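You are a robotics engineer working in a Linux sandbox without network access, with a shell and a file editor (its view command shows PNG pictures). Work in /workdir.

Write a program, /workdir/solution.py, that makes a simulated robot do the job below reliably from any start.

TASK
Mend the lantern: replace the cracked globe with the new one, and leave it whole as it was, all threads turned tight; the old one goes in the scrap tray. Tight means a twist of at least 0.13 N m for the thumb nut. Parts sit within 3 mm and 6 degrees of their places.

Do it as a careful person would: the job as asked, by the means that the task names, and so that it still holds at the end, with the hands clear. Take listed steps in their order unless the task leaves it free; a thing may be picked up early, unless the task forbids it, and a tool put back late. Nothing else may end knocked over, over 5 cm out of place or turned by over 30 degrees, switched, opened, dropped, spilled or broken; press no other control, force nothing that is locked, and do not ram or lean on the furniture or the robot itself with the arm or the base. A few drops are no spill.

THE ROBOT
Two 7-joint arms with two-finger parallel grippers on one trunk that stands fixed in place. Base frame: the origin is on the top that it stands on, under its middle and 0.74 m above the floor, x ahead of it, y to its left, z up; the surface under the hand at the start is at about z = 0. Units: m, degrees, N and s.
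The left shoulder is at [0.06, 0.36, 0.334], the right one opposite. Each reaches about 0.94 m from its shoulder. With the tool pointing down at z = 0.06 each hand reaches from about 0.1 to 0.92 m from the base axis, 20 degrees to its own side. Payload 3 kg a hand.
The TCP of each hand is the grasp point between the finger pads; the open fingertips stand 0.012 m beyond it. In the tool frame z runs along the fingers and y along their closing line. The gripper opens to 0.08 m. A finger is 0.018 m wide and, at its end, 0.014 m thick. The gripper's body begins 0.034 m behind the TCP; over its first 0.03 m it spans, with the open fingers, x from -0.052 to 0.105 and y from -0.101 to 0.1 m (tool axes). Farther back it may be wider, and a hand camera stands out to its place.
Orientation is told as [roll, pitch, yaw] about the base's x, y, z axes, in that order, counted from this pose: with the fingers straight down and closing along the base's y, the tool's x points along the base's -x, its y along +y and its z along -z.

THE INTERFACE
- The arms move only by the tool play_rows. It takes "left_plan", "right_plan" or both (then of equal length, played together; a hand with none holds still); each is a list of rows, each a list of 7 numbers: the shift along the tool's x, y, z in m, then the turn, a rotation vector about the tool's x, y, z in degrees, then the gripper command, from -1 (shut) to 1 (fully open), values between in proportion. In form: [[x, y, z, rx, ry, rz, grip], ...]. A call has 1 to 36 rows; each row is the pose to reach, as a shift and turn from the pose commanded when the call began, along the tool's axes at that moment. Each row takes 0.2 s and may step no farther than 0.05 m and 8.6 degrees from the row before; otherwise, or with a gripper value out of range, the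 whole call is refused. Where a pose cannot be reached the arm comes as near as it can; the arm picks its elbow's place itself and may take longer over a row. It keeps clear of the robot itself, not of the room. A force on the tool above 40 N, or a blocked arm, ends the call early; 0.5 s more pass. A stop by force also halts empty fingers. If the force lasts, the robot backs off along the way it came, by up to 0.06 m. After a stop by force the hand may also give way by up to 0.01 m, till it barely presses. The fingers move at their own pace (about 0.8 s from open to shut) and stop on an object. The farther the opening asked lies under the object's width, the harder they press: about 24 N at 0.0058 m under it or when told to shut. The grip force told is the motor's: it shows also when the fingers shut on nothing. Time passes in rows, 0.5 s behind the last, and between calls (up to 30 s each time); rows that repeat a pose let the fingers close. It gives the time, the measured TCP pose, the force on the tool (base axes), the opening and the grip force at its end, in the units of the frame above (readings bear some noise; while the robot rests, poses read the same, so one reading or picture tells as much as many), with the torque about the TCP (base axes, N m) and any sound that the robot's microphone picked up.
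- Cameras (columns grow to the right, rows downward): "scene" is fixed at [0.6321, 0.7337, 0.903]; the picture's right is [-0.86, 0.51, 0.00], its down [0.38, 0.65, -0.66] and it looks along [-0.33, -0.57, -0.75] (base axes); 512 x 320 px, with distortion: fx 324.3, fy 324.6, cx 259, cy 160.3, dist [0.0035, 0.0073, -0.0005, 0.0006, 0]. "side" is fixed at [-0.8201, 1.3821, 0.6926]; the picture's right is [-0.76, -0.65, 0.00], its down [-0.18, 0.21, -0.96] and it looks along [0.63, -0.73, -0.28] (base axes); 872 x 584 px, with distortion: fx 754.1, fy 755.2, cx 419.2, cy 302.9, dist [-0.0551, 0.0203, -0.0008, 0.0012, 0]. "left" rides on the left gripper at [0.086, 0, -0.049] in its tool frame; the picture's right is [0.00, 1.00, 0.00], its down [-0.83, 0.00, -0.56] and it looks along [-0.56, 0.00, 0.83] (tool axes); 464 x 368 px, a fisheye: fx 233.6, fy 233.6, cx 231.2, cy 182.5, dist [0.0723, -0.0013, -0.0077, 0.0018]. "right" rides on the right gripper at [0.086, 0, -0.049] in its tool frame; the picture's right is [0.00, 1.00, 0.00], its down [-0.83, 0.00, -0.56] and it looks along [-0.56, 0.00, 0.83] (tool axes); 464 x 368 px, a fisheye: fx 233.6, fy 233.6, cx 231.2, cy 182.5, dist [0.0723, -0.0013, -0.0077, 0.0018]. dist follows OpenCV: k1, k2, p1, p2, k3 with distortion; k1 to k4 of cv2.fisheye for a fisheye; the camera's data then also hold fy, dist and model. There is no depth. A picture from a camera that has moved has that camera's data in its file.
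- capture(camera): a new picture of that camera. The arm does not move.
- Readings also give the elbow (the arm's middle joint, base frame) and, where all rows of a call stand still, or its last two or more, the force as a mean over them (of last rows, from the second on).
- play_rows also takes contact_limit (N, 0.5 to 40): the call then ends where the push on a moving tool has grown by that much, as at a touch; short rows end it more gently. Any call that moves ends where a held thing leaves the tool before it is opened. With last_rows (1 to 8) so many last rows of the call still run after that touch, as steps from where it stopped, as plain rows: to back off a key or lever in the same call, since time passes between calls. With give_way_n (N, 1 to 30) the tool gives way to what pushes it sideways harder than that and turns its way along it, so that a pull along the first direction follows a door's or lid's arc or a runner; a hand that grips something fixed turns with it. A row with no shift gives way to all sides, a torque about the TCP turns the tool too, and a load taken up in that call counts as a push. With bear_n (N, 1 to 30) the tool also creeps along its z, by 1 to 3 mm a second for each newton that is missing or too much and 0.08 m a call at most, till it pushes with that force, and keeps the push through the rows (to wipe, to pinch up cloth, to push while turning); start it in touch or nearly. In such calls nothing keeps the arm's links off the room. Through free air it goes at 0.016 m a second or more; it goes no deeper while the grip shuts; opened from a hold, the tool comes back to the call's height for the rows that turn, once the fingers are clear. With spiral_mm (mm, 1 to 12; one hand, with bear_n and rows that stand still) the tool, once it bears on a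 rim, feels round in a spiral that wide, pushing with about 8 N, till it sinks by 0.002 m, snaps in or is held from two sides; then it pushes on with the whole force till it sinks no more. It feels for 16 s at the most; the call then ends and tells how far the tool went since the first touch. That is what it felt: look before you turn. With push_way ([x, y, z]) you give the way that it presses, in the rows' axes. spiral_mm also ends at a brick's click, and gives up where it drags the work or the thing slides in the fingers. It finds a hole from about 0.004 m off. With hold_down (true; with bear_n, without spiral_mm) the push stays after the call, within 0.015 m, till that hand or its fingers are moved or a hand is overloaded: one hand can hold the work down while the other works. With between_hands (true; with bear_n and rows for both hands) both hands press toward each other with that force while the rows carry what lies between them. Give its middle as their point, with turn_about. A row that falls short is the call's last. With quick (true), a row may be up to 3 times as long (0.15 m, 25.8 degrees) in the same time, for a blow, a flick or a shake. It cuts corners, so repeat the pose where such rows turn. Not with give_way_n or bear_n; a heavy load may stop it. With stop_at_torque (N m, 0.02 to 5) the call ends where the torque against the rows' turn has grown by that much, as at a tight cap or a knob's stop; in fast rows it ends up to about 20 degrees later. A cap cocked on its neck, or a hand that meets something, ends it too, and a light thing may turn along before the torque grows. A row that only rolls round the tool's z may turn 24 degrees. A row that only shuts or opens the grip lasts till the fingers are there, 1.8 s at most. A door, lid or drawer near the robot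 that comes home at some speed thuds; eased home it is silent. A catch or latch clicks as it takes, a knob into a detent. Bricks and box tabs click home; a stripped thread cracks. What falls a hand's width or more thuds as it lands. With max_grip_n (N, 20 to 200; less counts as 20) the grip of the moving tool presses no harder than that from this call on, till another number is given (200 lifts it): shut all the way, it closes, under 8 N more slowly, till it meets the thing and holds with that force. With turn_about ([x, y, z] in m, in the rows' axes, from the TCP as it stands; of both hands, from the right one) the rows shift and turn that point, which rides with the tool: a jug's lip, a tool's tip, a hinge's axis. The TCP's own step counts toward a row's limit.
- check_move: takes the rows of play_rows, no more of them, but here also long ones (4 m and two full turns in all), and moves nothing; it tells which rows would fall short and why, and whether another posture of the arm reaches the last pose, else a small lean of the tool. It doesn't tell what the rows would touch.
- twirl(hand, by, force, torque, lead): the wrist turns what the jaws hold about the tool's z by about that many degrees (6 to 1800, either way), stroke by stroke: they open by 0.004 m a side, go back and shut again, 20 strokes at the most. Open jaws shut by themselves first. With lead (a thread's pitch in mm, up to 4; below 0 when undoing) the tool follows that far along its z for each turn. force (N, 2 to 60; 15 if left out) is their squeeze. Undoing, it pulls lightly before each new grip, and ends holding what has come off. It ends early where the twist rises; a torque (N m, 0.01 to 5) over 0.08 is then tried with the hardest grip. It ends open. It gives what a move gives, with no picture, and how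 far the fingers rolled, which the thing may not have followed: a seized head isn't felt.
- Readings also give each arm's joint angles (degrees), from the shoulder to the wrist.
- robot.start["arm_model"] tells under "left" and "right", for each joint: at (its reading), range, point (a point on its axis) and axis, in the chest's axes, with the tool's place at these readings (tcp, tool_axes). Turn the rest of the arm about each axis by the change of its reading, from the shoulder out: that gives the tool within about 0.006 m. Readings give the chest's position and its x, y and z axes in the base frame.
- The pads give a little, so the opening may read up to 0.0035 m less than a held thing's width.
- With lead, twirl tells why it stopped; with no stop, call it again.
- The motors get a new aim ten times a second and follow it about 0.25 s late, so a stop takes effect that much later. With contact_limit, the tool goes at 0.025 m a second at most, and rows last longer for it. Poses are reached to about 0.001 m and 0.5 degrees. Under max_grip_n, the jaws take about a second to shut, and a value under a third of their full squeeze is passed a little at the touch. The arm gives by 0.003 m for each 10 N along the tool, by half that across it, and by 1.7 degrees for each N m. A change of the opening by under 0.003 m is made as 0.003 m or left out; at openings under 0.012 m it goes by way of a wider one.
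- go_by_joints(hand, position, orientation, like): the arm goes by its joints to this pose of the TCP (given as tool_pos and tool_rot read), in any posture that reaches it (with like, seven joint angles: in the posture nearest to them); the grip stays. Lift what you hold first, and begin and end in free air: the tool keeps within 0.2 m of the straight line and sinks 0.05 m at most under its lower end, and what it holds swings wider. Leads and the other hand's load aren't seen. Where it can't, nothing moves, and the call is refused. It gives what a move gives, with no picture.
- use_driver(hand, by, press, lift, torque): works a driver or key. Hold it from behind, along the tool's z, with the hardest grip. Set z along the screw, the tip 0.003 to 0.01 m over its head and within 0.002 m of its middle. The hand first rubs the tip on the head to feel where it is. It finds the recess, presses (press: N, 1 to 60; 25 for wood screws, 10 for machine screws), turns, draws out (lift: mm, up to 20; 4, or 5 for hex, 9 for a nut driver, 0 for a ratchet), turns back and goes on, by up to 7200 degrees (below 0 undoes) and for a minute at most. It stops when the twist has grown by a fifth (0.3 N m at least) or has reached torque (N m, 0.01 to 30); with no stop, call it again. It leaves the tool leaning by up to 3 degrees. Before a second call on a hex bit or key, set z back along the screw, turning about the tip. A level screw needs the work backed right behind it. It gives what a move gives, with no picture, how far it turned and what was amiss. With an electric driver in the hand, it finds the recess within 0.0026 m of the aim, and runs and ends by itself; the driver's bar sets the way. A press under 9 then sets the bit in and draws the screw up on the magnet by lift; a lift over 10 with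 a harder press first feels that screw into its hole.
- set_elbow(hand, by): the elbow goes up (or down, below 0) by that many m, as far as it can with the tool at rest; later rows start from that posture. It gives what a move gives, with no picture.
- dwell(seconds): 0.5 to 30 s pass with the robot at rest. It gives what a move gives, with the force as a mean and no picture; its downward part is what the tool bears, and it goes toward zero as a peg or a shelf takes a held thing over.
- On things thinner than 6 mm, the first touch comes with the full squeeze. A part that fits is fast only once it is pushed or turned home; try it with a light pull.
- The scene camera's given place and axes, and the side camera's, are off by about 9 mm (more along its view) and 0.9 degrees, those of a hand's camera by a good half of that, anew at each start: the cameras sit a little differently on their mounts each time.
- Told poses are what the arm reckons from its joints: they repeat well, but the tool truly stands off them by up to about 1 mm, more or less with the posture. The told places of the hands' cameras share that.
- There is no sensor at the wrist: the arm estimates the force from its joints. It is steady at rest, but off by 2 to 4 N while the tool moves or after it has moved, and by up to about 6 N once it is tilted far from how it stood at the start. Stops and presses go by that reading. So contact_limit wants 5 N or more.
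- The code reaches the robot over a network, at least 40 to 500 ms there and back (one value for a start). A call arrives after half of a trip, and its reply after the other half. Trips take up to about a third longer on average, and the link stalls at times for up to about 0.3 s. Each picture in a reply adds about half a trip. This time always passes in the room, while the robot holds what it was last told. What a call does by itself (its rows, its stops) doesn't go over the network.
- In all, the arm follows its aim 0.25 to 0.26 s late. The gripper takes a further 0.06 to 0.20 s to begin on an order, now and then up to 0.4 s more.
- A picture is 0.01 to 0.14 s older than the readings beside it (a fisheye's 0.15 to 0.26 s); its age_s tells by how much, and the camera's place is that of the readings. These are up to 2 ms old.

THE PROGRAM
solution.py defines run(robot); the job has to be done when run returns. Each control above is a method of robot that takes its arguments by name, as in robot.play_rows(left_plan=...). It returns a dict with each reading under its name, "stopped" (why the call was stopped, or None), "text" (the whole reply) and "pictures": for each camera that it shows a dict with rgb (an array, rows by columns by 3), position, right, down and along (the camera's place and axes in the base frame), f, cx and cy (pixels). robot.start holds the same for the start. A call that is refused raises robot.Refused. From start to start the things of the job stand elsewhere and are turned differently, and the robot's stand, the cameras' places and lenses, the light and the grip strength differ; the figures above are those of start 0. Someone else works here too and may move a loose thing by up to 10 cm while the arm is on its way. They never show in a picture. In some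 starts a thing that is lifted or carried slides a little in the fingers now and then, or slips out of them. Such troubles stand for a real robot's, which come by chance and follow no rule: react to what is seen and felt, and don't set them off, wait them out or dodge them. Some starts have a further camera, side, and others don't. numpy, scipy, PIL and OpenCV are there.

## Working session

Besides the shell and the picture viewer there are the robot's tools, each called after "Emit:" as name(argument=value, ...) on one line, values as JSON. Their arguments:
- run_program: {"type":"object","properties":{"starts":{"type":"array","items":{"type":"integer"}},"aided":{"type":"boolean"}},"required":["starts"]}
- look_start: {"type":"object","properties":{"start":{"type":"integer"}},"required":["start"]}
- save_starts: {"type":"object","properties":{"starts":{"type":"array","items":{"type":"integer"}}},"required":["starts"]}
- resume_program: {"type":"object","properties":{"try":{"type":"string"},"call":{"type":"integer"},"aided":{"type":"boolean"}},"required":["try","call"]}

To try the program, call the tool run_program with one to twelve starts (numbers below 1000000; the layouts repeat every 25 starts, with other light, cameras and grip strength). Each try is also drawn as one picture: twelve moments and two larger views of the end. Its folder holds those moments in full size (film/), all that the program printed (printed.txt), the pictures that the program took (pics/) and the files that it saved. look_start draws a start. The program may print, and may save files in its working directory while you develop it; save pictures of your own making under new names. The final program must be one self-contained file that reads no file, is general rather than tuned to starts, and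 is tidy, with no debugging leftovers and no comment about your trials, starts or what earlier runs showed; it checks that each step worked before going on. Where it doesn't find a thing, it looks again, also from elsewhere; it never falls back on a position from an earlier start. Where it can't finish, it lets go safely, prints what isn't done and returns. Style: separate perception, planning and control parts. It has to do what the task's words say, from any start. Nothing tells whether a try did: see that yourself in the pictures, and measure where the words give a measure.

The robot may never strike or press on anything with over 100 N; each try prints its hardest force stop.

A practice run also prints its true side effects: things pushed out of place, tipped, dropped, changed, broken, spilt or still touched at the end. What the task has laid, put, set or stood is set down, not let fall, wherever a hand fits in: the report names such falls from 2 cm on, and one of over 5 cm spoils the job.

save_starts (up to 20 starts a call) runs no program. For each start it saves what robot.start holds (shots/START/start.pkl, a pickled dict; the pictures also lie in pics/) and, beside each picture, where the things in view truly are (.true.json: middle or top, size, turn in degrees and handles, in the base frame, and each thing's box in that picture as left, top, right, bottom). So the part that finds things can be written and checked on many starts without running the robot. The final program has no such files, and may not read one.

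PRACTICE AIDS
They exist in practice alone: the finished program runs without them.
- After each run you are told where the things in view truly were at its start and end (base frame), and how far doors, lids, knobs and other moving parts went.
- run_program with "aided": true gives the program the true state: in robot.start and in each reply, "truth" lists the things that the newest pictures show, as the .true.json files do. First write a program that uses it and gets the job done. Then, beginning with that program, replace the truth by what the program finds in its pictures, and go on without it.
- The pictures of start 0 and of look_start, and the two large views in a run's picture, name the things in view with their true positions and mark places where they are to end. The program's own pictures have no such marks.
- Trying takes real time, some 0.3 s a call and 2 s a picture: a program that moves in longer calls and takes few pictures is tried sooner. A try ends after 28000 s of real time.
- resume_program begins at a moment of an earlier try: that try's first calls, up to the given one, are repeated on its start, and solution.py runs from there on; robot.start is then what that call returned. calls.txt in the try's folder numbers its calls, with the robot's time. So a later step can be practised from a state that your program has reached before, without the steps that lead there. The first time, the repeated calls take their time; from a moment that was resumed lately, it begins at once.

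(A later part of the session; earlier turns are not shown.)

```bash
cd /workdir && cat src/00_head.py src/10_things.py src/20_kinematics.py src/29_map.py
```

```text
"""Mend the lantern: take it apart, change the globe, scrap the old one, put it together again.

The file has five parts: what is known of the things, the arms' kinematics, perception,
planning and control. The job itself is at the end. Units are m, degrees, N and s.
"""
import time
from copy import copy
from dataclasses import dataclass, replace

import cv2
import numpy as np
from scipy import ndimage
from scipy.spatial.transform import Rotation

HANDS = ('left', 'right')
UP = np.array([0., 0., 1.])


class Trouble(Exception):
    """A step did not work out."""


# ---------------------------------------------------------------- the things

@dataclass(frozen=True)
class Grasp:
    tilt: float        # of the fingers from straight down
    height: float      # of the TCP over the part's foot
    short: float = 0.  # how far the TCP stays short of the part's axis


@dataclass(frozen=True, eq=False)
class Part:
    name: str
    radius: float
    height: float
    seat: float = 0.        # height of its foot in the lantern
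    width: float = 0.       # between the pads
    fit: Grasp = None       # the grasp that passes it over the rod
    loose: tuple = ()       # grasps that serve away from the rod


TRAY_FLOOR = 0.004
NUT = Part('thumb nut', 0.016, 0.020, 0.176, 0.031, Grasp(0, 0.0155), (Grasp(0, 0.0155),))
HOOD = Part('hood', 0.046, 0.036, 0.140, 0.0355, Grasp(0, 0.032), (Grasp(0, 0.032),))
GUARD = Part('guard', 0.0375, 0.097, 0.052, 0.0253, Grasp(75, 0.101, 0.002), (Grasp(0, 0.104),))
REFLECTOR = Part('reflector', 0.029, 0.021, 0.115, 0.0215, Grasp(75, 0.023, 0.002), (Grasp(0, 0.023),))
NEW_GLOBE = Part('new globe', 0.028, 0.070, 0.052, 0.0555, Grasp(75, 0.053, 0.003),
                 (Grasp(0, 0.057), Grasp(20, 0.057), Grasp(40, 0.057, 0.002), Grasp(-25, 0.057)))
OLD_GLOBE = replace(NEW_GLOBE, name='cracked globe')
LANTERN = Part('lantern', 0.05, 0.06)
ROD = Part('rod', 0.006, 0.19)
TRAY = Part('tray', 0.088, 0.035)


# ---------------------------------------------------------------- kinematics

# The left arm is the mirror image of the right one, so one chain serves for both.
MIRROR = {'left': np.array([1., -1., 1.]), 'right': np.array([1., 1., 1.])}
ARM_FOOT = np.array([0.06, -0.36, 0.])
LINKS = ((0, 0.334, 0), (0, 0, -1), (0, 0.316, 1), (0.0825, 0, 1),
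         (-0.0825, 0.384, -1), (0, 0, 1), (0.088, 0, 1), (0, 0.207, 0))   # length, offset, twist
JOINT_SIGN = np.array([1., 1., 1., -1., 1., -1., 1.])
JOINT_ZERO = np.array([0., 0., 0., 0., 0., 180., 45.])
JOINT_MIN = np.array([-164., -99., -164., 6., -164., -33., -209.])
JOINT_MAX = np.array([164., 99., 164., 174., 164., 179., 119.])
REST = np.array([-90., -10., 0., 110., 0., 85., 0.])
FINGERS_DOWN = np.diag([-1., 1., -1.])

# Balls that cover the arm: link, place in the link's frame, radius. Link 7 is the tool.
BALLS = np.array(
    [(0, 0, 0, -0.17, .065), (0, 0, 0, -0.11, .062), (0, 0, -0.03, -0.04, .06), (0, 0, -0.075, 0, .062),
     (1, 0, 0, 0.075, .062), (1, 0, 0, 0.02, .06), (1, 0, -0.06, 0.03, .06), (1, 0, -0.12, 0, .06),
     (1, 0, -0.17, 0, .06), (2, 0, 0, -0.11, .06), (2, 0, 0, -0.06, .06), (2, 0.04, 0.03, -0.02, .055),
     (2, 0.0825, 0.06, 0, .058), (2, 0.0825, 0.02, 0, .056), (3, 0, 0, 0.06, .058), (3, 0, 0, 0.02, .056),
     (3, -0.04, 0.03, 0.03, .055), (3, -0.0825, 0.06, 0, .058), (3, -0.0825, 0.11, 0, .058),
     (4, 0, 0, -0.23, .058), (4, 0, 0.03, -0.19, .05), (4, 0, 0.06, -0.15, .042), (4, 0, 0.08, -0.10, .038),
     (4, 0, 0.085, -0.055, .042), (4, 0, 0.082, 0, .054), (4, 0, 0.03, 0, .052), (5, 0, 0, 0.003, .054),
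     (5, 0.045, 0, 0, .047), (5, 0.088, 0.042, 0, .05), (5, 0.088, -0.01, 0, .05),
     (6, 0, 0, 0.075, .05), (6, 0.045, 0.045, 0.085, .03), (6, 0.06, 0.06, 0.085, .022)]
    + [(7, 0, y, z, .034) for y in (-0.071, -0.036, 0, 0.036, 0.071) for z in (-0.064, -0.09)]
    + [(7, 0.086, 0, -0.056, .024), (7, 0.05, 0, -0.08, .018), (7, -0.036, 0, -0.062, .024)]
    + [(7, 0, y, z, r) for s in (-1, 1) for y, z, r in ((s * 0.047, 0.002, .013), (s * 0.062, -0.02, .016))])
BALL_LINK = BALLS[:, 0].astype(int)
BALL_RADIUS = BALLS[:, 4]


def level(heading):
    """The level unit vector with this heading."""
    a = np.radians(heading)
    return np.stack([np.cos(a), np.sin(a), np.zeros_like(a)], -1)


def tool_axes(heading, tilt):
    """The tool with its fingers tilted toward the heading and its camera on the upper, far side."""
    ahead, t = level(heading), np.radians(tilt)[..., None]
    x, z = np.cos(t) * ahead + np.sin(t) * UP, np.sin(t) * ahead - np.cos(t) * UP
    return np.stack([x, np.cross(z, x), z], -1)


def link_frames(joints):
    """Origins (n, 8, 3) and axes (n, 8, 3, 3) of the right arm's links and tool."""
    angles = np.radians(np.atleast_2d(joints) * JOINT_SIGN + JOINT_ZERO)
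    angles = np.column_stack([angles, np.full(len(angles), np.radians(135.))])
    cos, sin = np.cos(angles)[:, :, None], np.sin(angles)[:, :, None]
    origins, axes = np.empty((len(angles), 8, 3)), np.empty((len(angles), 8, 3, 3))
    origin, (x, y, z) = ARM_FOOT, np.eye(3)
    for i, (length, offset, twist) in enumerate(LINKS):
        if twist:
            y, z = twist * z, -twist * y
        origin = origin + length * x + offset * z
        x, y = cos[:, i] * x + sin[:, i] * y, cos[:, i] * y - sin[:, i] * x
        origins[:, i], axes[:, i, :, 0], axes[:, i, :, 1], axes[:, i, :, 2] = origin, x, y, z
    return origins, axes


def tool_pose(hand, joints):
    """The TCP and the tool's axes in one posture."""
    origins, axes = link_frames(joints)
    m = MIRROR[hand]
    return origins[0, 7] * m, axes[0, 7] * np.outer(m, m)


def arm_balls(hand, joints):
    """The middles of the balls that cover the arm (n, k, 3), and the TCP (n, 3)."""
    origins, axes = link_frames(joints)
    balls = [origins[:, i, None] + (axes[:, i] @ BALLS[BALL_LINK == i, 1:4].T).transpose(0, 2, 1) for i in range(8)]
    return np.concatenate(balls, 1) * MIRROR[hand], origins[:, 7] * MIRROR[hand]


def solve_ik(hand, joints, position, axes, rounds):
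    """Steps of least joint motion toward tool poses, as the arm itself takes them.

    Gives the postures, what they miss the poses by, and how freely the tool can move there.
    """
    m = MIRROR[hand]
    position, axes = position * m, axes * np.outer(m, m)
    for left in range(rounds, -1, -1):
        origins, frames = link_frames(joints)
        twist = np.cross(frames[:, 7], axes, axis=-2).sum(-1) / 2
        error = np.concatenate([position - origins[:, 7], 0.3 * twist], 1)
        spin = frames[:, :7, :, 2] * JOINT_SIGN[:, None]
        jacobian = np.concatenate([np.cross(spin, origins[:, 7:] - origins[:, :7]), 0.3 * spin], 2)
        gram = jacobian.transpose(0, 2, 1) @ jacobian
        if not left:
            miss = np.linalg.norm(position - origins[:, 7], axis=1) + 0.1 * np.linalg.norm(frames[:, 7] - axes, axis=(1, 2))
            return joints, miss, np.sqrt(np.abs(np.linalg.det(gram))) / 0.027
        step = np.degrees(jacobian @ np.linalg.solve(gram + 2e-5 * np.eye(6), error[:, :, None]))[:, :, 0]
        step *= np.minimum(1, 30 / (1e-9 + np.abs(step).max(1)))[:, None]
        joints = np.clip(joints + step, JOINT_MIN, JOINT_MAX)


def joint_room(joints):
    """How far the joints are from their nearest limit."""
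    return np.minimum(joints - JOINT_MIN, JOINT_MAX - joints).min(-1)


MAP_CORNER = np.array([-0.3, -0.9])
MAP_CELL = 0.01
MAP_SHAPE = (121, 181)


def map_points():
    """The places of the table map's cells."""
    return np.moveaxis(np.indices(MAP_SHAPE), 0, -1) * MAP_CELL + MAP_CORNER


def map_lookup(values, points):
    index = np.moveaxis((points[..., :2] - MAP_CORNER) / MAP_CELL, -1, 0)
    return ndimage.map_coordinates(values, index, order=1, mode='nearest')
```

```bash
cd /workdir && cat src/40_planning.py
```

```text
# ---------------------------------------------------------------- planning

SPACE_CORNER = np.array([-0.5, -1.1, -0.02])
SPACE_CELL = 0.02
SPACE_SHAPE = (76, 111, 60)
# The trunk as rounded blocks: back, front, middle (of |y|), half width, rounding, top.
TRUNK = ((-0.005, -0.005, 0, 0, 0.053, 0.08), (-0.095, 0.06, 0, 0.026, 0.008, 0.102),
         (-0.07, 0.06, 0.36, 0.075, 0.02, 0.025), (-0.025, 0.06, 0.36, 0, 0.08, 0.04),
         (-0.02, 0.06, 0.36, 0, 0.068, 0.10), (0.05, 0.06, 0.36, 0, 0.06, 0.2))
LOOK_RISE = 0.06        # a look pose lies so far above the grasp
LOOK_BACK = 0.04        # and, for tilted fingers, so far behind it
ENTRY_HEIGHT = 0.24     # no joint move ends lower than this
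OVER_ROD = 0.212        # height of a part's foot while it is carried over the lantern
OVER_TABLE = 0.055      # and while it is carried over the table or the tray
ROOM = 0.012            # least clearance of a planned move
JOINT_ROOM = 7.
LEAST_FREEDOM = 0.004
LEAST_SWING = 50.       # of the hand over the nut
ANY_TURN = np.arange(-180., 181., 15)


def other(hand):
    return HANDS[hand == 'left']


def trunk_distance(points):
    """Distance of points from the camera pole and the arms' feet."""
    x, y, z = np.moveaxis(points, -1, 0)
    distance = np.hypot(x + 0.02 + 0.17 * np.maximum(z - 0.1, 0), y) - 0.026
    for back, front, middle, half_width, rounding, top in TRUNK:
        across = np.hypot(x - np.clip(x, back, front), np.maximum(np.abs(np.abs(y) - middle) - half_width, 0)) - rounding
        distance = np.minimum(distance, np.hypot(np.maximum(across, 0), np.maximum(z - top, 0)))
    return distance


def ball_gaps(a, a_radii, b, b_radii):
    """The least gap between two sets of balls, for each of n postures."""
    a, b = a.astype(np.float32), b.astype(np.float32)
    squares = (a * a).sum(-1)[:, :, None] + (b * b).sum(-1)[:, None] - 2 * a @ b.transpose(0, 2, 1)
    return (np.sqrt(np.abs(squares)) - np.float32(a_radii[:, None] + b_radii)).min((1, 2))


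class World:
    """What stands on the table: the clutter as a height map, the things as upright cylinders."""

    def __init__(self, heights):
        self.feet = {}
        self.heights = heights
        cells = np.moveaxis(np.indices(SPACE_SHAPE), 0, -1) * SPACE_CELL + SPACE_CORNER
        self.field = trunk_distance(cells)
        for top in np.unique(heights[heights > 0]):
            across = map_lookup(ndimage.distance_transform_edt(heights < top) * MAP_CELL, cells[:, :, 0])
            self.field = np.minimum(self.field, np.hypot(across[..., None], np.maximum(cells[..., 2] - top, 0)) - 0.01)

    def changed(self, feet):
        """The same world with these things elsewhere, or gone (None)."""
        world = copy(self)
        world.feet = {thing: foot for thing, foot in (self.feet | feet).items() if foot is not None}
        return world

    def distance(self, points):
        """Distance of points from the clutter and the trunk."""
        index = np.moveaxis((points - SPACE_CORNER) / SPACE_CELL, -1, 0)
        return ndimage.map_coordinates(self.field, index, order=1, mode='nearest')

    def way_out(self, part):
        """The small first step that frees a part which stands close to something fixed."""
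        foot = self.feet[part]
        if LANTERN in self.things_at(foot):
            return np.zeros(3)
        steps = np.concatenate([length * level(np.arange(0., 360., 30)) for length in np.arange(0, 0.031, 0.005)])
        room = self.distance(foot + steps + 0.07 * UP) - part.radius
        step = steps[np.argmax(np.minimum(room, ROOM + 0.003) - 0.1 * np.linalg.norm(steps, axis=1))]
        return step + 0.005 * UP * step.any()

    def things_at(self, point):
        """The things that stand on this spot, one on top of the other."""
        return [thing for thing, foot in self.feet.items() if np.hypot(*(foot - point)[:2]) < 0.02]

    def clearance(self, hand, joints, idle=REST, skip=(), load=None):
        """The least room round the arm in each posture.

        idle is the other arm's posture, skip lists things to leave out, load is (part, grasp) of what is held.
        """
        balls, tcp = arm_balls(hand, joints)
        moving, radii = balls[:, 4:], BALL_RADIUS[4:]
        links, wrist, shoulder = (BALL_LINK > 0) & (BALL_LINK < 7), slice(23, None), slice(0, 9)
        rooms = [(self.distance(moving) - radii).min(1),
                 (balls[:, links, 2] - BALL_RADIUS[links]).min(1),
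                 ball_gaps(balls[:, wrist], BALL_RADIUS[wrist], balls[:, shoulder], BALL_RADIUS[shoulder]) - 0.005,
                 ball_gaps(moving, radii, arm_balls(other(hand), idle)[0], BALL_RADIUS) - 0.005]
        if load:
            part, grasp = load
            rooms += [self.distance(tcp + (rise - grasp.height) * UP) - part.radius for rise in (0.01, part.height)]
        for thing, foot in self.feet.items():
            if thing not in skip:
                top = foot[2] + thing.height
                across = np.maximum(np.linalg.norm(moving[..., :2] - foot[:2], axis=-1) - thing.radius, 0)
                rooms.append((np.hypot(across, np.maximum(moving[..., 2] - top, 0)) - radii).min(1))
                if load:
                    across = np.linalg.norm(tcp[:, :2] - foot[:2], axis=-1) - thing.radius - part.radius
                    rooms.append(np.where(tcp[:, 2] - grasp.height - top > ROOM, 1, across))
        return np.min(rooms, 0)

    def free_spots(self, part, lanes=()):
        """Places on the table where the part can stand, clear of all else and of the lanes (rows of x, y, z, radius)."""
        spots = map_points()[::3, ::3].reshape(-1, 2)
        spots = np.column_stack([spots, np.zeros(len(spots))])
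        free = (self.distance(spots + 0.02 * UP) > part.radius + 0.03) & (spots[:, 0] > 0.05)
        for thing, foot in self.feet.items():
            if thing is not part:
                free &= np.linalg.norm(spots[:, :2] - foot[:2], axis=1) > thing.radius + part.radius + 0.04
        spots = spots[free]
        for x, y, z, radius in lanes:
            if z - radius < part.height + 2 * ROOM:
                spots = spots[np.hypot(spots[:, 0] - x, spots[:, 1] - y) > radius + part.radius + 2 * ROOM]
        return spots


def grasp_point(foot, heading, grasp):
    """Where the TCP is while it holds a part that stands here."""
    return foot + grasp.height * UP - grasp.short * level(heading)


def look_point(foot, heading, grasp):
    """Where the TCP is for a look at a part that it is to take, or has let go."""
    return grasp_point(foot, heading, grasp) + LOOK_RISE * UP - LOOK_BACK * grasp.tilt / 75 * level(heading)


def entry_point(point):
    """The point in free air above this one."""
    return point + np.maximum(ENTRY_HEIGHT - point[..., 2:], 0) * UP


class Ways:
    """Many ways for one arm to do a move, followed side by side. Those that fail drop out.

    slack scales the margins that a way has to keep.
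    """

    def __init__(self, world, hand, tilt, slack=1., **columns):
        self.world, self.hand, self.tilt, self.slack = world, hand, tilt, slack
        count = len(columns['joints'])
        self.columns = dict(room=np.ones(count), joint_room=np.full(count, 90.), freedom=np.ones(count)) | columns

    def __len__(self):
        return len(self.columns['joints'])

    def __getitem__(self, name):
        return self.columns[name]

    def take(self, index=slice(None), **columns):
        """Some of the ways, with new columns."""
        kept = {name: column[index] for name, column in self.columns.items()}
        return Ways(self.world, self.hand, self.tilt, self.slack, **kept | columns)

    def arrive(self, point, heading, rounds, **check):
        """The ways that get to these poses from where they are."""
        joints, miss, freedom = solve_ik(self.hand, self['joints'], point, tool_axes(heading, self.tilt), rounds)
        ways = self.take(joints=joints, point=point, heading=heading, freedom=np.minimum(self['freedom'], freedom),
                         joint_room=np.minimum(self['joint_room'], joint_room(joints)))
        ways = ways.take((miss < 0.002) & (ways['joint_room'] > JOINT_ROOM * self.slack)
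                         & (ways['freedom'] > LEAST_FREEDOM * self.slack))
        if len(ways):
            ways = ways.take(room=np.minimum(ways['room'], self.world.clearance(self.hand, ways['joints'], **check)))
        return ways.take(ways['room'] > ROOM * self.slack)

    def follow(self, point, turn=0., **check):
        """The ways that get along a straight line to these points while they turn about the upright."""
        ways = self.take(shift=point - self['point'], spin=turn + np.zeros(len(self)))
        steps = int(max(np.linalg.norm(ways['shift'], axis=1).max(initial=0) / 0.035,
                        np.abs(ways['spin']).max(initial=0) / 12)) + 1
        for _ in range(steps):
            if len(ways):
                ways = ways.arrive(ways['point'] + ways['shift'] / steps, ways['heading'] + ways['spin'] / steps, 2, **check)
        return ways

    def with_swing(self, **check):
        """The ways in which the hand has room to roll to and fro, with how far it can go each way."""
        reach = []
        for sense in (-1, 1):
            free, angle = np.ones(len(self), bool), np.zeros(len(self))
            for step in range(10, 101, 10):
                joints = self['joints'] + sense * step * np.eye(7)[6]
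                if free.any():
                    free &= (joint_room(joints) > JOINT_ROOM) & (self.world.clearance(self.hand, joints, **check) > ROOM / 2)
                angle[free] = step
            reach.append(sense * angle)
        ways = self.take(swing=np.column_stack(reach), hindrance=(200 - reach[1] + reach[0]) / 50)
        return ways.take(reach[1] - reach[0] >= LEAST_SWING * self.slack)

    def merit(self):
        return (np.minimum(self['room'], 0.035) / 0.01 + np.minimum(self['joint_room'], 25) / 12
                + np.minimum(self['freedom'], 0.02) / 0.01 - self.columns.get('hindrance', 0))

    def best(self, count, cost=0.):
        return self.take(np.argsort(cost - self.merit())[:count])


@dataclass
class Transfer:
    """How a part gets from where it is to its goal."""
    hand: str
    grasp: Grasp
    entry: np.ndarray     # the posture in which it begins
    heading: float        # of the fingers at the grasp
    lift: float           # height of the part's foot on the way
    goal: np.ndarray
    turn: float           # of the part on the way
    lanes: np.ndarray     # the room that the arm takes at both ends
    merit: float


class Planner:
    """Finds ways to move parts. slack scales the margins that they have to keep."""

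    def __init__(self, world, random, slack=1.):
        self.world, self.random, self.slack = world, random, slack

    def postures(self, hand, points, headings, tilt, tries, **check):
        """Postures that put the tool at one of the points, with the heading that belongs to it."""
        points, headings = np.repeat(points, tries, 0), np.repeat(headings, tries).astype(float)
        seeds = self.random.uniform([-120, -60, -120, 60, -140, 20, -170], [120, 80, 120, 165, 140, 150, 80],
                                    (len(headings), 7))
        ways = Ways(self.world, hand, tilt, self.slack, joints=seeds).arrive(points, headings, 25, **check)
        return ways.take(np.unique(np.round(ways['joints'] / 12), axis=0, return_index=True)[1])

    def pick_ways(self, hand, part, grasp):
        """Ways to come down on the part and take hold of it."""
        foot = self.world.feet[part]
        there = self.world.things_at(foot)
        headings = np.arange(0., 360., 7.5 if grasp.tilt > 45 else 15)
        ways = self.postures(hand, grasp_point(foot, headings, grasp), headings, grasp.tilt, 40, skip=there)
        if part is NUT and LANTERN in there:
            ways = ways.with_swing(skip=there)
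        ways = ways.take(held=ways['joints'], first=ways['heading'])
        ways = ways.follow(look_point(foot, ways['heading'], grasp), skip=there)
        ways = ways.follow(entry_point(ways['point']), skip=there)
        return ways.take(entry=ways['joints'], joints=ways['held'], point=grasp_point(foot, ways['heading'], grasp))

    def carry_ways(self, ways, part, grasp, goals, turns, count):
        """Ways on from a hold of the part: up, across to one of the goals, down and away."""
        foot = self.world.feet[part]
        there, beneath = self.world.things_at(foot), self.world.things_at(goals[0])
        carried = [thing for thing in there if self.world.feet[thing][2] >= foot[2] and thing.fit]
        lifts = np.array([OVER_ROD] if LANTERN in there + beneath else [OVER_TABLE, OVER_ROD])
        which, goal, turn, lift = np.indices((len(ways), len(goals), len(turns), len(lifts))).reshape(4, -1)
        effort = np.linalg.norm(goals[goal, :2] - foot[:2], axis=1) / 0.12 + np.abs(turns[turn]) / 120 + lift / 2
        chosen = np.argsort(effort + 1.5 * np.log(self.random.exponential(size=len(effort))))[:count]
        ways = ways.take(which[chosen], goal=goals[goal[chosen]], turn=turns[turn[chosen]],
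                         lift=lifts[lift[chosen]], effort=effort[chosen])
        load, at_goal = (part, grasp), beneath + carried
        way_out = self.world.way_out(part)
        ways = ways.follow(ways['point'] + way_out, skip=there)
        ways = ways.follow(ways['point'] + (ways['lift'][:, None] - foot[2] - way_out[2]) * UP, skip=there, load=load)
        over_goal = ways['goal'] + (ways['lift'] - ways['goal'][:, 2])[:, None] * UP
        ways = ways.follow(grasp_point(over_goal, ways['heading'] + ways['turn'], grasp), ways['turn'],
                           skip=carried, load=load)
        ways = ways.follow(grasp_point(ways['goal'], ways['heading'], grasp), skip=at_goal, load=load)
        if part is NUT and LANTERN in beneath:
            ways = ways.with_swing(skip=at_goal)
        ways = ways.take(placed=ways['joints'])
        ways = ways.follow(look_point(ways['goal'], ways['heading'], grasp), skip=at_goal)
        return ways.follow(entry_point(ways['point']), skip=at_goal)

    def all_ways(self, part, grasps, goals, turns=ANY_TURN):
        """For each grasp and hand that can take the part to one of the goals, the ways to do so."""
        for grasp in grasps if len(goals) else ():
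            for hand in HANDS:
                ways = self.pick_ways(hand, part, grasp)
                if len(ways):
                    ways = self.carry_ways(ways.best(80), part, grasp, np.array(goals), np.array(turns, float), 1500)
                if len(ways):
                    yield grasp, ways

    def transfer(self, part, grasps, goals, postures, turns=ANY_TURN):
        """The best way to take the part to one of the goals, or None. postures tells how the arms stand now."""
        plans = []
        for grasp, ways in self.all_ways(part, grasps, goals, turns):
            cost = ways['effort'] + np.abs(ways['entry'] - postures[ways.hand]).max(1) / 150
            way = {name: column[0] for name, column in ways.best(1, cost).columns.items()}
            balls = arm_balls(ways.hand, np.array([way['held'], way['placed']]))[0]
            lanes = np.concatenate([balls, np.tile(BALL_RADIUS[:, None], (2, 1, 1))], 2).reshape(-1, 4)
            plans.append(Transfer(ways.hand, grasp, way['entry'], way['first'], way['lift'], way['goal'], way['turn'],
                                  lanes, (ways.merit() - cost).max() - abs(grasp.tilt) / 40))
        return max(plans, key=lambda plan: plan.merit, default=None)

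    def spots_in_reach(self, part, grasps, goal, spots):
        """Those of the spots from which the part could be taken to the goal."""
        planner = Planner(self.world.changed({part: goal}), self.random, self.slack)
        found = [ways['goal'][ways.merit() > ways.merit().max() - 2] for _, ways in planner.all_ways(part, grasps, spots)]
        return np.unique(np.concatenate(found), axis=0) if found else spots[:0]

    def share_out_table(self, postures):
        """A spot for each part, such that none is in the way when another goes on or off the lantern.

        The new globe keeps its place if it can.
        """
        lantern, place = self.world.feet[LANTERN], self.world.feet[NEW_GLOBE]
        for keep_place, slack in ((True, 1), (False, 1), (True, 0.5), (False, 0.5), (True, 0.5), (False, 0.5)):
            world = self.world.changed({part: None for part in self.world.feet if part.fit})
            planner, lanes, spots = Planner(world, self.random, slack), [(*place, NEW_GLOBE.radius + 0.03)], {}
            for part in (NEW_GLOBE, OLD_GLOBE, GUARD, HOOD, NUT):
                choices = [world.free_spots(part, lanes)]
                if part is NEW_GLOBE:
                    choices = [place[None] if keep_place else planner.spots_in_reach(part, part.loose, place, choices[0])]
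                if part is OLD_GLOBE:
                    tray = world.feet[TRAY] + TRAY_FLOOR * UP
                    choices.insert(0, planner.spots_in_reach(part, part.loose, tray, choices[0]))
                world.feet[part] = lantern + part.seat * UP
                plan = next(filter(None, (planner.transfer(part, [part.fit], goals, postures) for goals in choices)), None)
                if plan is None:
                    break
                spots[part] = world.feet[part] = plan.goal
                lanes += list(plan.lanes)
            else:
                return spots
        return {}

    def route(self, hand, start, goal, **check):
        """Postures that lead from start to goal, straight in the joints from each to the next; or None."""
        ends = np.array([start, goal])
        margin = min(0.03, 0.8 * self.world.clearance(hand, ends, **check).min())
        floor = min(NUT.seat + NUT.height, arm_balls(hand, ends)[0][:, 9:, 2].min() - 0.02)

        def clear(a, b):
            a, b = np.broadcast_arrays(a, b)
            good = np.ones(len(a), bool)
            for share in self.random.permutation(np.linspace(0, 1, int(np.abs(a - b).max(initial=0) / 3) + 2)):
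                if good.any():
                    joints = (a + share * (b - a))[good]
                    good[good] = ((self.world.clearance(hand, joints, **check) > margin)
                                  & (arm_balls(hand, joints)[0][:, 9:, 2].min(1) > floor))
            return good

        if clear(ends[:1], goal)[0]:
            return [goal]
        for spread in (15, 30, 45, 60, 60, 90, 90):
            vias = start + self.random.uniform(0, 1, (200, 1)) * (goal - start) + self.random.normal(0, spread, (200, 7))
            vias = np.clip(vias, JOINT_MIN + 15, JOINT_MAX - 15)
            tcp = arm_balls(hand, vias)[1]
            vias = vias[(tcp[:, 2] < 0.8) & (tcp[:, 0] > -0.1)]
            first, second = vias[clear(start, vias)], vias[clear(vias, goal)]
            pairs = np.array([(a, b) for a in first for b in second]).reshape(-1, 2, 7)
            length = np.linalg.norm(np.diff(pairs, axis=1, prepend=ends[None, :1].repeat(len(pairs), 0),
                                            append=ends[None, 1:].repeat(len(pairs), 0)), axis=2).sum(1)
            pairs = pairs[np.argsort(length)[:150]]
            for a, b in pairs[clear(pairs[:, 0], pairs[:, 1])][:1]:
                return [a, b, goal]
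        return None
```

```bash
cd /workdir && cat src/50_control.py src/60_job.py
```

```text
# ---------------------------------------------------------------- control

class Arm:
    """One arm of the robot: its readings, and moves in the base frame."""

    def __init__(self, robot, hand):
        self.robot, self.hand = robot, hand
        self.grip = 1.
        self.read(robot.start)
        self.aim = self.point, self.axes

    def read(self, reply):
        self.point = np.array(reply[self.hand + '_tool_pos'])
        self.axes = Rotation.from_euler('xyz', reply[self.hand + '_tool_rot'], degrees=True).as_matrix() @ FINGERS_DOWN
        self.joints = np.array(reply[self.hand + '_joint angles'])
        self.force = np.array(reply[self.hand + '_contact_force'])
        self.torque = np.array(reply[self.hand + '_torque'])
        self.opening = reply[self.hand + '_opening']
        self.stopped = reply.get('stopped')

    @property
    def heading(self):
        return np.degrees(np.arctan2(self.aim[1][0, 1], -self.aim[1][1, 1]))

    @property
    def tilt(self):
        return np.degrees(np.arctan2(self.aim[1][2, 0], -self.aim[1][2, 2]))

    def call(self, control, aim=None, **arguments):
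        """Use one of the robot's controls. aim is the pose that it should end at, if that is known."""
        try:
            reply = getattr(self.robot, control)(**arguments)
        except self.robot.Refused as refusal:
            raise Trouble(f'{control} was refused: {refusal}') from None
        self.read(reply)
        arrived = aim and not self.stopped and np.linalg.norm(aim[0] - self.point) < 0.006
        self.aim = aim if arrived else (self.point, self.axes)
        return reply

    def play(self, poses, **options):
        """Go through these poses, one a row. Tells whether all were played."""
        for first in range(0, len(poses), 36):
            (origin, axes), some = self.aim, poses[first:first + 36]
            rows = [[*(axes.T @ (point - origin)), *Rotation.from_matrix(axes.T @ turned).as_rotvec(degrees=True), self.grip]
                    for point, turned in some]
            self.call('play_rows', some[-1], **{self.hand + '_plan': np.round(rows, 6).tolist()}, **options)
            if self.stopped:
                return False
        return True

    def line(self, point, turn=(0, 0, 0), step=0.03):
        """Poses along a straight line to the point, while the tool turns by a rotation vector."""
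        origin, axes = self.aim
        count = int(max(np.linalg.norm(point - origin) / step, np.linalg.norm(turn) / 8)) + 1
        return [(origin + share * (point - origin), Rotation.from_rotvec(share * np.array(turn), degrees=True).as_matrix() @ axes)
                for share in np.arange(1, count + 1) / count]

    def move(self, point, turn=(0, 0, 0), step=0.03):
        """Move through free air."""
        if not self.play(self.line(point, turn, step)) or np.linalg.norm(self.point - point) > 0.006:
            raise Trouble(f'the {self.hand} hand did not get there: {self.stopped}')

    def feel(self, point, step, limit):
        """Move slowly till a touch. Tells whether the point was reached."""
        return self.play(self.line(point, step=step), contact_limit=limit)

    def settle(self, point):
        """Take out what the joints' friction leaves between the aim and the tool."""
        for _ in range(2):
            if np.linalg.norm(point - self.point) > 0.0005:
                self.play(self.line(self.aim[0] + point - self.point))

        self.grip = float(np.clip(opening / 0.04 - 1, -1, 1))
        self.play([self.aim])

    def go(self, postures):
        """Go through these postures by the joints, in steps so short that the arm keeps to the straight way."""
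        for start, goal in zip([self.joints] + postures, postures):
            count = int(np.ceil(np.abs(goal - start).max() / 40 - 0.02))
            for share in np.arange(1, count + 1) / max(count, 1):
                joints = start + share * (goal - start)
                point, axes = tool_pose(self.hand, joints)
                angles = Rotation.from_matrix(axes @ FINGERS_DOWN).as_euler('xyz', degrees=True)
                self.call('go_by_joints', (point, axes), hand=self.hand, position=point.tolist(),
                          orientation=angles.tolist(), like=joints.tolist())
                if self.stopped or np.abs(self.joints - joints).max() > 15:
                    raise Trouble(f'the {self.hand} arm did not get to its posture: {self.stopped}')

    def capture(self):
        """A picture from the hand's camera, taken once the arm is at rest."""
        time.sleep(0.3)
        return self.robot.capture(camera=self.hand)['pictures'][self.hand]


# ---------------------------------------------------------------- the job

OPEN = 0.08
PITCH = 1.25
CAMERA = np.array([0.086, 0., -0.049])
# Survey views of the right hand, mirrored for the left: the camera's place, the hand's heading.
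SURVEY = (((0.38, -0.45, 0.56), 180.), ((0.60, -0.28, 0.56), 90.), ((0.32, -0.12, 0.56), 150.), ((0.28, 0.10, 0.54), 100.))


class Moved(Trouble):
    """A thing is not where the plan took it to be."""


class Job:
    def __init__(self, robot, sight):
        self.arms = {hand: Arm(robot, hand) for hand in HANDS}
        self.sight = sight
        self.random = np.random.default_rng(0)
        unknown = np.all([np.linalg.norm(map_points() - (ARM_FOOT * m)[:2], axis=-1) > 0.19 for m in MIRROR.values()], 0)
        self.world = World(0.28 * unknown)
        self.spots = {}
        self.turned = {GUARD: 0., HOOD: 0.}

    def planner(self, slack=1.):
        return Planner(self.world, self.random, slack)

    def postures(self):
        return {hand: arm.joints for hand, arm in self.arms.items()}

    def present(self, arm, slack):
        """The arm as it stands, as the one way to go on from."""
        return Ways(self.world, arm.hand, arm.tilt, slack, joints=arm.joints[None], point=arm.aim[0][None],
                    heading=np.array([arm.heading]))

    # Moves that keep clear of what is known

    def by_joints(self, arm, goal):
        route = self.planner().route(arm.hand, arm.joints, goal, idle=self.arms[other(arm.hand)].joints)
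        if route is None:
            raise Trouble(f'there is no way for the {arm.hand} arm')
        arm.go(route)

    def travel(self, arm, goal):
        """Put the other arm out of the way and take this one to a posture."""
        idle = self.arms[other(arm.hand)]
        if np.abs(idle.joints - REST).max() > 8:
            self.by_joints(idle, REST)
        self.by_joints(arm, goal)

    def glide(self, arm, point, turn=0., step=0.03, **check):
        """Move the tool along a straight line."""
        if not len(self.present(arm, 0.1).follow(point[None], turn, **check)):
            raise Trouble(f'the way of the {arm.hand} hand is not free')
        arm.move(point, turn * UP, step)

    # Looking

    def survey(self):
        pictures = []
        for arm in self.arms.values():
            arm.move(np.append(arm.point[:2], 0.48))
        for hand in ('right', 'left'):
            arm = self.arms[hand]
            for place, heading in SURVEY:
                heading *= MIRROR[hand][1]
                point = place * MIRROR[hand] - tool_axes(heading, 34.) @ CAMERA
                ways = self.planner().postures(hand, [point], [heading], 34., 200)
                if len(ways):
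                    self.travel(arm, ways.best(1, np.abs(ways['joints'] - arm.joints).max(1) / 40)['joints'][0])
                    pictures.append(self.sight.look(arm, 'survey'))
        heights, feet = self.sight.survey(pictures)
        self.world = World(heights)
        self.world.feet = feet | {part: feet[LANTERN] + part.seat * UP
                                  for part in (ROD, OLD_GLOBE, REFLECTOR, GUARD, HOOD, NUT)}

    def check_place(self, arm, thing, tag):
        """Look at a thing, with all that stands on the same spot, and correct its place."""
        feet = self.world.feet
        stack = self.world.things_at(feet[thing])
        shift = self.sight.find(self.sight.look(arm, tag), {part: feet[part] for part in stack})
        if shift is None:
            raise Trouble(f'the {thing.name} is not to be seen')
        for part in stack:
            feet[part] = feet[part] + shift
        if np.linalg.norm(shift) > 0.02:
            raise Moved(f'the {thing.name} has been moved')

    # Taking and placing

    def take(self, part, plan):
        arm, grasp, feet = self.arms[plan.hand], plan.grasp, self.world.feet
        there = self.world.things_at(feet[part])
        self.travel(arm, plan.entry)
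        if arm.opening < OPEN - 0.003:
            arm.set_grip(OPEN)
        if arm.point[2] > look_point(feet[part], plan.heading, grasp)[2] + 0.03:
            self.check_place(arm, part, 'entry')
            self.glide(arm, look_point(feet[part], plan.heading, grasp), skip=there)
        self.check_place(arm, part, 'look')
        point = grasp_point(feet[part], plan.heading, grasp)
        self.glide(arm, point + 0.4 * (look_point(feet[part], plan.heading, grasp) - point), skip=there)
        if not arm.feel(point, 0.005, 12):
            raise Trouble(f'the fingers met something on their way to the {part.name}')
        arm.settle(point)
        arm.set_grip(0)
        if abs(arm.opening - part.width) > 0.003:
            raise Trouble(f'the fingers did not get the {part.name}')

    def way_on(self, arm, part, grasp, goals, turns):
        """The best way on for a hand that has hold of the part."""
        for slack in (1, 0.5, 0.25):
            ways = self.planner(slack).carry_ways(self.present(arm, slack), part, grasp, np.array(goals), np.array(turns), 500)
            if len(ways):
                return {name: column[0] for name, column in ways.best(1, ways['effort']).columns.items()}
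        raise Trouble(f'there is no way on for the {part.name}')

    def carry(self, arm, part, grasp, way):
        """Lift the part and take it over its goal. Gives the things in the hand, with their heights over its foot."""
        feet, load = self.world.feet, (part, grasp)
        foot, there = feet[part], self.world.things_at(feet[part])
        carried = {thing: feet[thing][2] - foot[2] for thing in there if thing.fit and feet[thing][2] >= foot[2]}
        way_out = self.world.way_out(part)
        if way_out.any():
            self.glide(arm, arm.aim[0] + way_out, step=0.01, skip=there)
        if LANTERN in there and not arm.feel(arm.aim[0] + 0.015 * UP, 0.005, 10):
            raise Trouble(f'the {part.name} does not come off')
        self.glide(arm, np.append(arm.aim[0][:2], way['lift'] + grasp.height), step=0.02, skip=there, load=load)
        for thing in carried:
            del feet[thing]
        over_goal = np.append(way['goal'][:2], way['lift'])
        self.glide(arm, grasp_point(over_goal, arm.heading + way['turn'], grasp), way['turn'], load=load)
        return carried

    def holding_point(self, arm, part, grasp, goal):
        """Where the TCP has to be for the part in the hand to stand on the goal."""
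        foot = self.sight.held(self.sight.look(arm, 'held'), part, arm.point - grasp_point(0, arm.heading, grasp))
        if foot is None:
            raise Trouble(f'the {part.name} is not in the hand')
        return goal + arm.point - foot

    def set_down(self, arm, part, grasp, goal):
        point = self.holding_point(arm, part, grasp, goal)
        self.glide(arm, point + 0.012 * UP, skip=self.world.things_at(goal), load=(part, grasp))
        arm.feel(point - 0.001 * UP, 0.002, 8)

    def put_on(self, arm, part, grasp, goal):
        point = self.holding_point(arm, part, grasp, goal)
        check = dict(skip=self.world.things_at(goal))
        self.glide(arm, np.append(point[:2], arm.aim[0][2]), **check)
        meets = {NUT: 0.19, HOOD: 0.183, GUARD: 0.106, REFLECTOR: 0.19, NEW_GLOBE: 0.062}[part] - part.seat
        if part in (GUARD, NEW_GLOBE):
            arm.feel(point + (meets + 0.004) * UP, 0.005, 10)
        else:
            self.glide(arm, point + (meets + 0.004) * UP, step=0.01, **check)
        arm.settle(point + (meets + 0.004) * UP)
        self.sight.look(arm, 'meet')
        end = point + (0.007 * UP if part is NUT else 0)
        for attempt in range(4):
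            drop = arm.aim[0][2] - end[2]
            aim = np.append(arm.aim[0][:2], end[2])
            if drop > 0.02:
                arm.feel(arm.aim[0] - 0.012 * UP, 0.002, 12) and arm.feel(aim + 0.006 * UP, 0.005, 12) and arm.feel(aim - 0.001 * UP, 0.002, 8)
            else:
                arm.feel(aim - 0.001 * UP, 0.002, 8)
            print('   put', part.name, attempt, round(1000 * (arm.point[2] - end[2]), 1), (arm.stopped or '')[:60])
            if arm.point[2] - end[2] < 0.002:
                return
            arm.play([arm.aim] * 3, bear_n=7, spiral_mm=5, push_way=(arm.aim[1].T @ -UP).tolist())
        raise Trouble(f'the {part.name} does not go on')

    def leave(self, arm, part, grasp):
        """Let go of a part, see that it stands where it should, and go up."""
        there = self.world.things_at(self.world.feet[part])
        arm.set_grip(OPEN)
        self.glide(arm, look_point(self.world.feet[part], arm.heading, grasp), skip=there)
        self.check_place(arm, part, 'left')
        self.glide(arm, entry_point(arm.aim[0]), skip=there)

    def transfer(self, part, plan, turns):
        arm = self.arms[plan.hand]
        self.take(part, plan)
        if part is NUT and LANTERN in self.world.things_at(self.world.feet[NUT]):
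            self.unscrew(arm)
        way = self.way_on(arm, part, plan.grasp, [plan.goal], turns)
        carried = self.carry(arm, part, plan.grasp, way)
        on_lantern = LANTERN in self.world.things_at(way['goal'])
        (self.put_on if on_lantern else self.set_down)(arm, part, plan.grasp, way['goal'])
        self.world.feet.update({thing: way['goal'] + rise * UP for thing, rise in carried.items()})
        if part in self.turned:
            self.turned[part] += way['turn']
        if part is NUT and on_lantern:
            self.screw_on(arm)
        self.leave(arm, part, plan.grasp)

    def move_part(self, part, grasps, goals, turns=ANY_TURN):
        """Take a part to one of the goals. Tells whether there was a way."""
        for slack in (1, 0.5):
            plan = self.planner(slack).transfer(part, grasps, goals, self.postures(), turns)
            if plan:
                self.transfer(part, plan, turns)
                return True
        return False

    # The thread

    def swing(self, arm):
        """How far the hand can roll back and forth over the nut, in the sense that tightens it."""
        ways = self.present(arm, 0).with_swing(skip=self.world.things_at(self.world.feet[LANTERN]))
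        return np.sort(ways['swing'][0] * MIRROR[arm.hand][1])

    # The steps

    def on_lantern(self, part):
        return part in self.world.things_at(self.world.feet[LANTERN])

    def stage(self, part, grasps, goal):
        """Move a part to a spot from which it can be taken to the goal."""
        for slack in (1, 0.5):
            spots = self.planner(slack).spots_in_reach(part, grasps, goal, self.world.free_spots(part))
            if self.move_part(part, part.loose, spots):
                return
        raise Trouble(f'there is no way to move the {part.name}')

    def take_off(self, part):
        if not (self.move_part(part, [part.fit], [self.spots[part]])
                or self.move_part(part, [part.fit], self.world.free_spots(part))):
            self.stage(NEW_GLOBE, [NEW_GLOBE.fit], self.world.feet[LANTERN] + NEW_GLOBE.seat * UP)

    def fit(self, part):
        goal = self.world.feet[LANTERN] + part.seat * UP
        turns = ANY_TURN
        if part in self.turned:
            turns = turns[(turns + self.turned[part]) % (90 if part is GUARD else 30) == 0]
        if not (self.move_part(part, [part.fit], [goal], turns) or self.move_part(part, [part.fit], [goal])):
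            self.stage(part, [part.fit], goal)

    def scrap(self):
        goal = self.world.feet[TRAY] + TRAY_FLOOR * UP
        if not self.move_part(OLD_GLOBE, OLD_GLOBE.loose, [goal]):
            self.stage(OLD_GLOBE, OLD_GLOBE.loose, goal)

    def next_step(self):
        """What is to be done next, in words and as a function; None when all is done."""
        if self.on_lantern(OLD_GLOBE):
            part = next(part for part in (NUT, HOOD, GUARD, OLD_GLOBE) if self.on_lantern(part))
            return f'take off the {part.name}', lambda: self.take_off(part)
        for part in (NEW_GLOBE, REFLECTOR, OLD_GLOBE, GUARD, HOOD, NUT):
            if part is OLD_GLOBE:
                if TRAY not in self.world.things_at(self.world.feet[part]):
                    return 'put the cracked globe in the tray', self.scrap
            elif not self.on_lantern(part):
                return f'put on the {part.name}', lambda: self.fit(part)
        return None

    def run(self):
        self.survey()
        self.spots = self.planner().share_out_table(self.postures())
        for _ in range(25):
            step = self.next_step()
            if step is None:
                break
            print(step[0])
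            try:
                step[1]()
            except Moved as trouble:
                print('   ', trouble)
        for arm in self.arms.values():
            self.by_joints(arm, REST)
```

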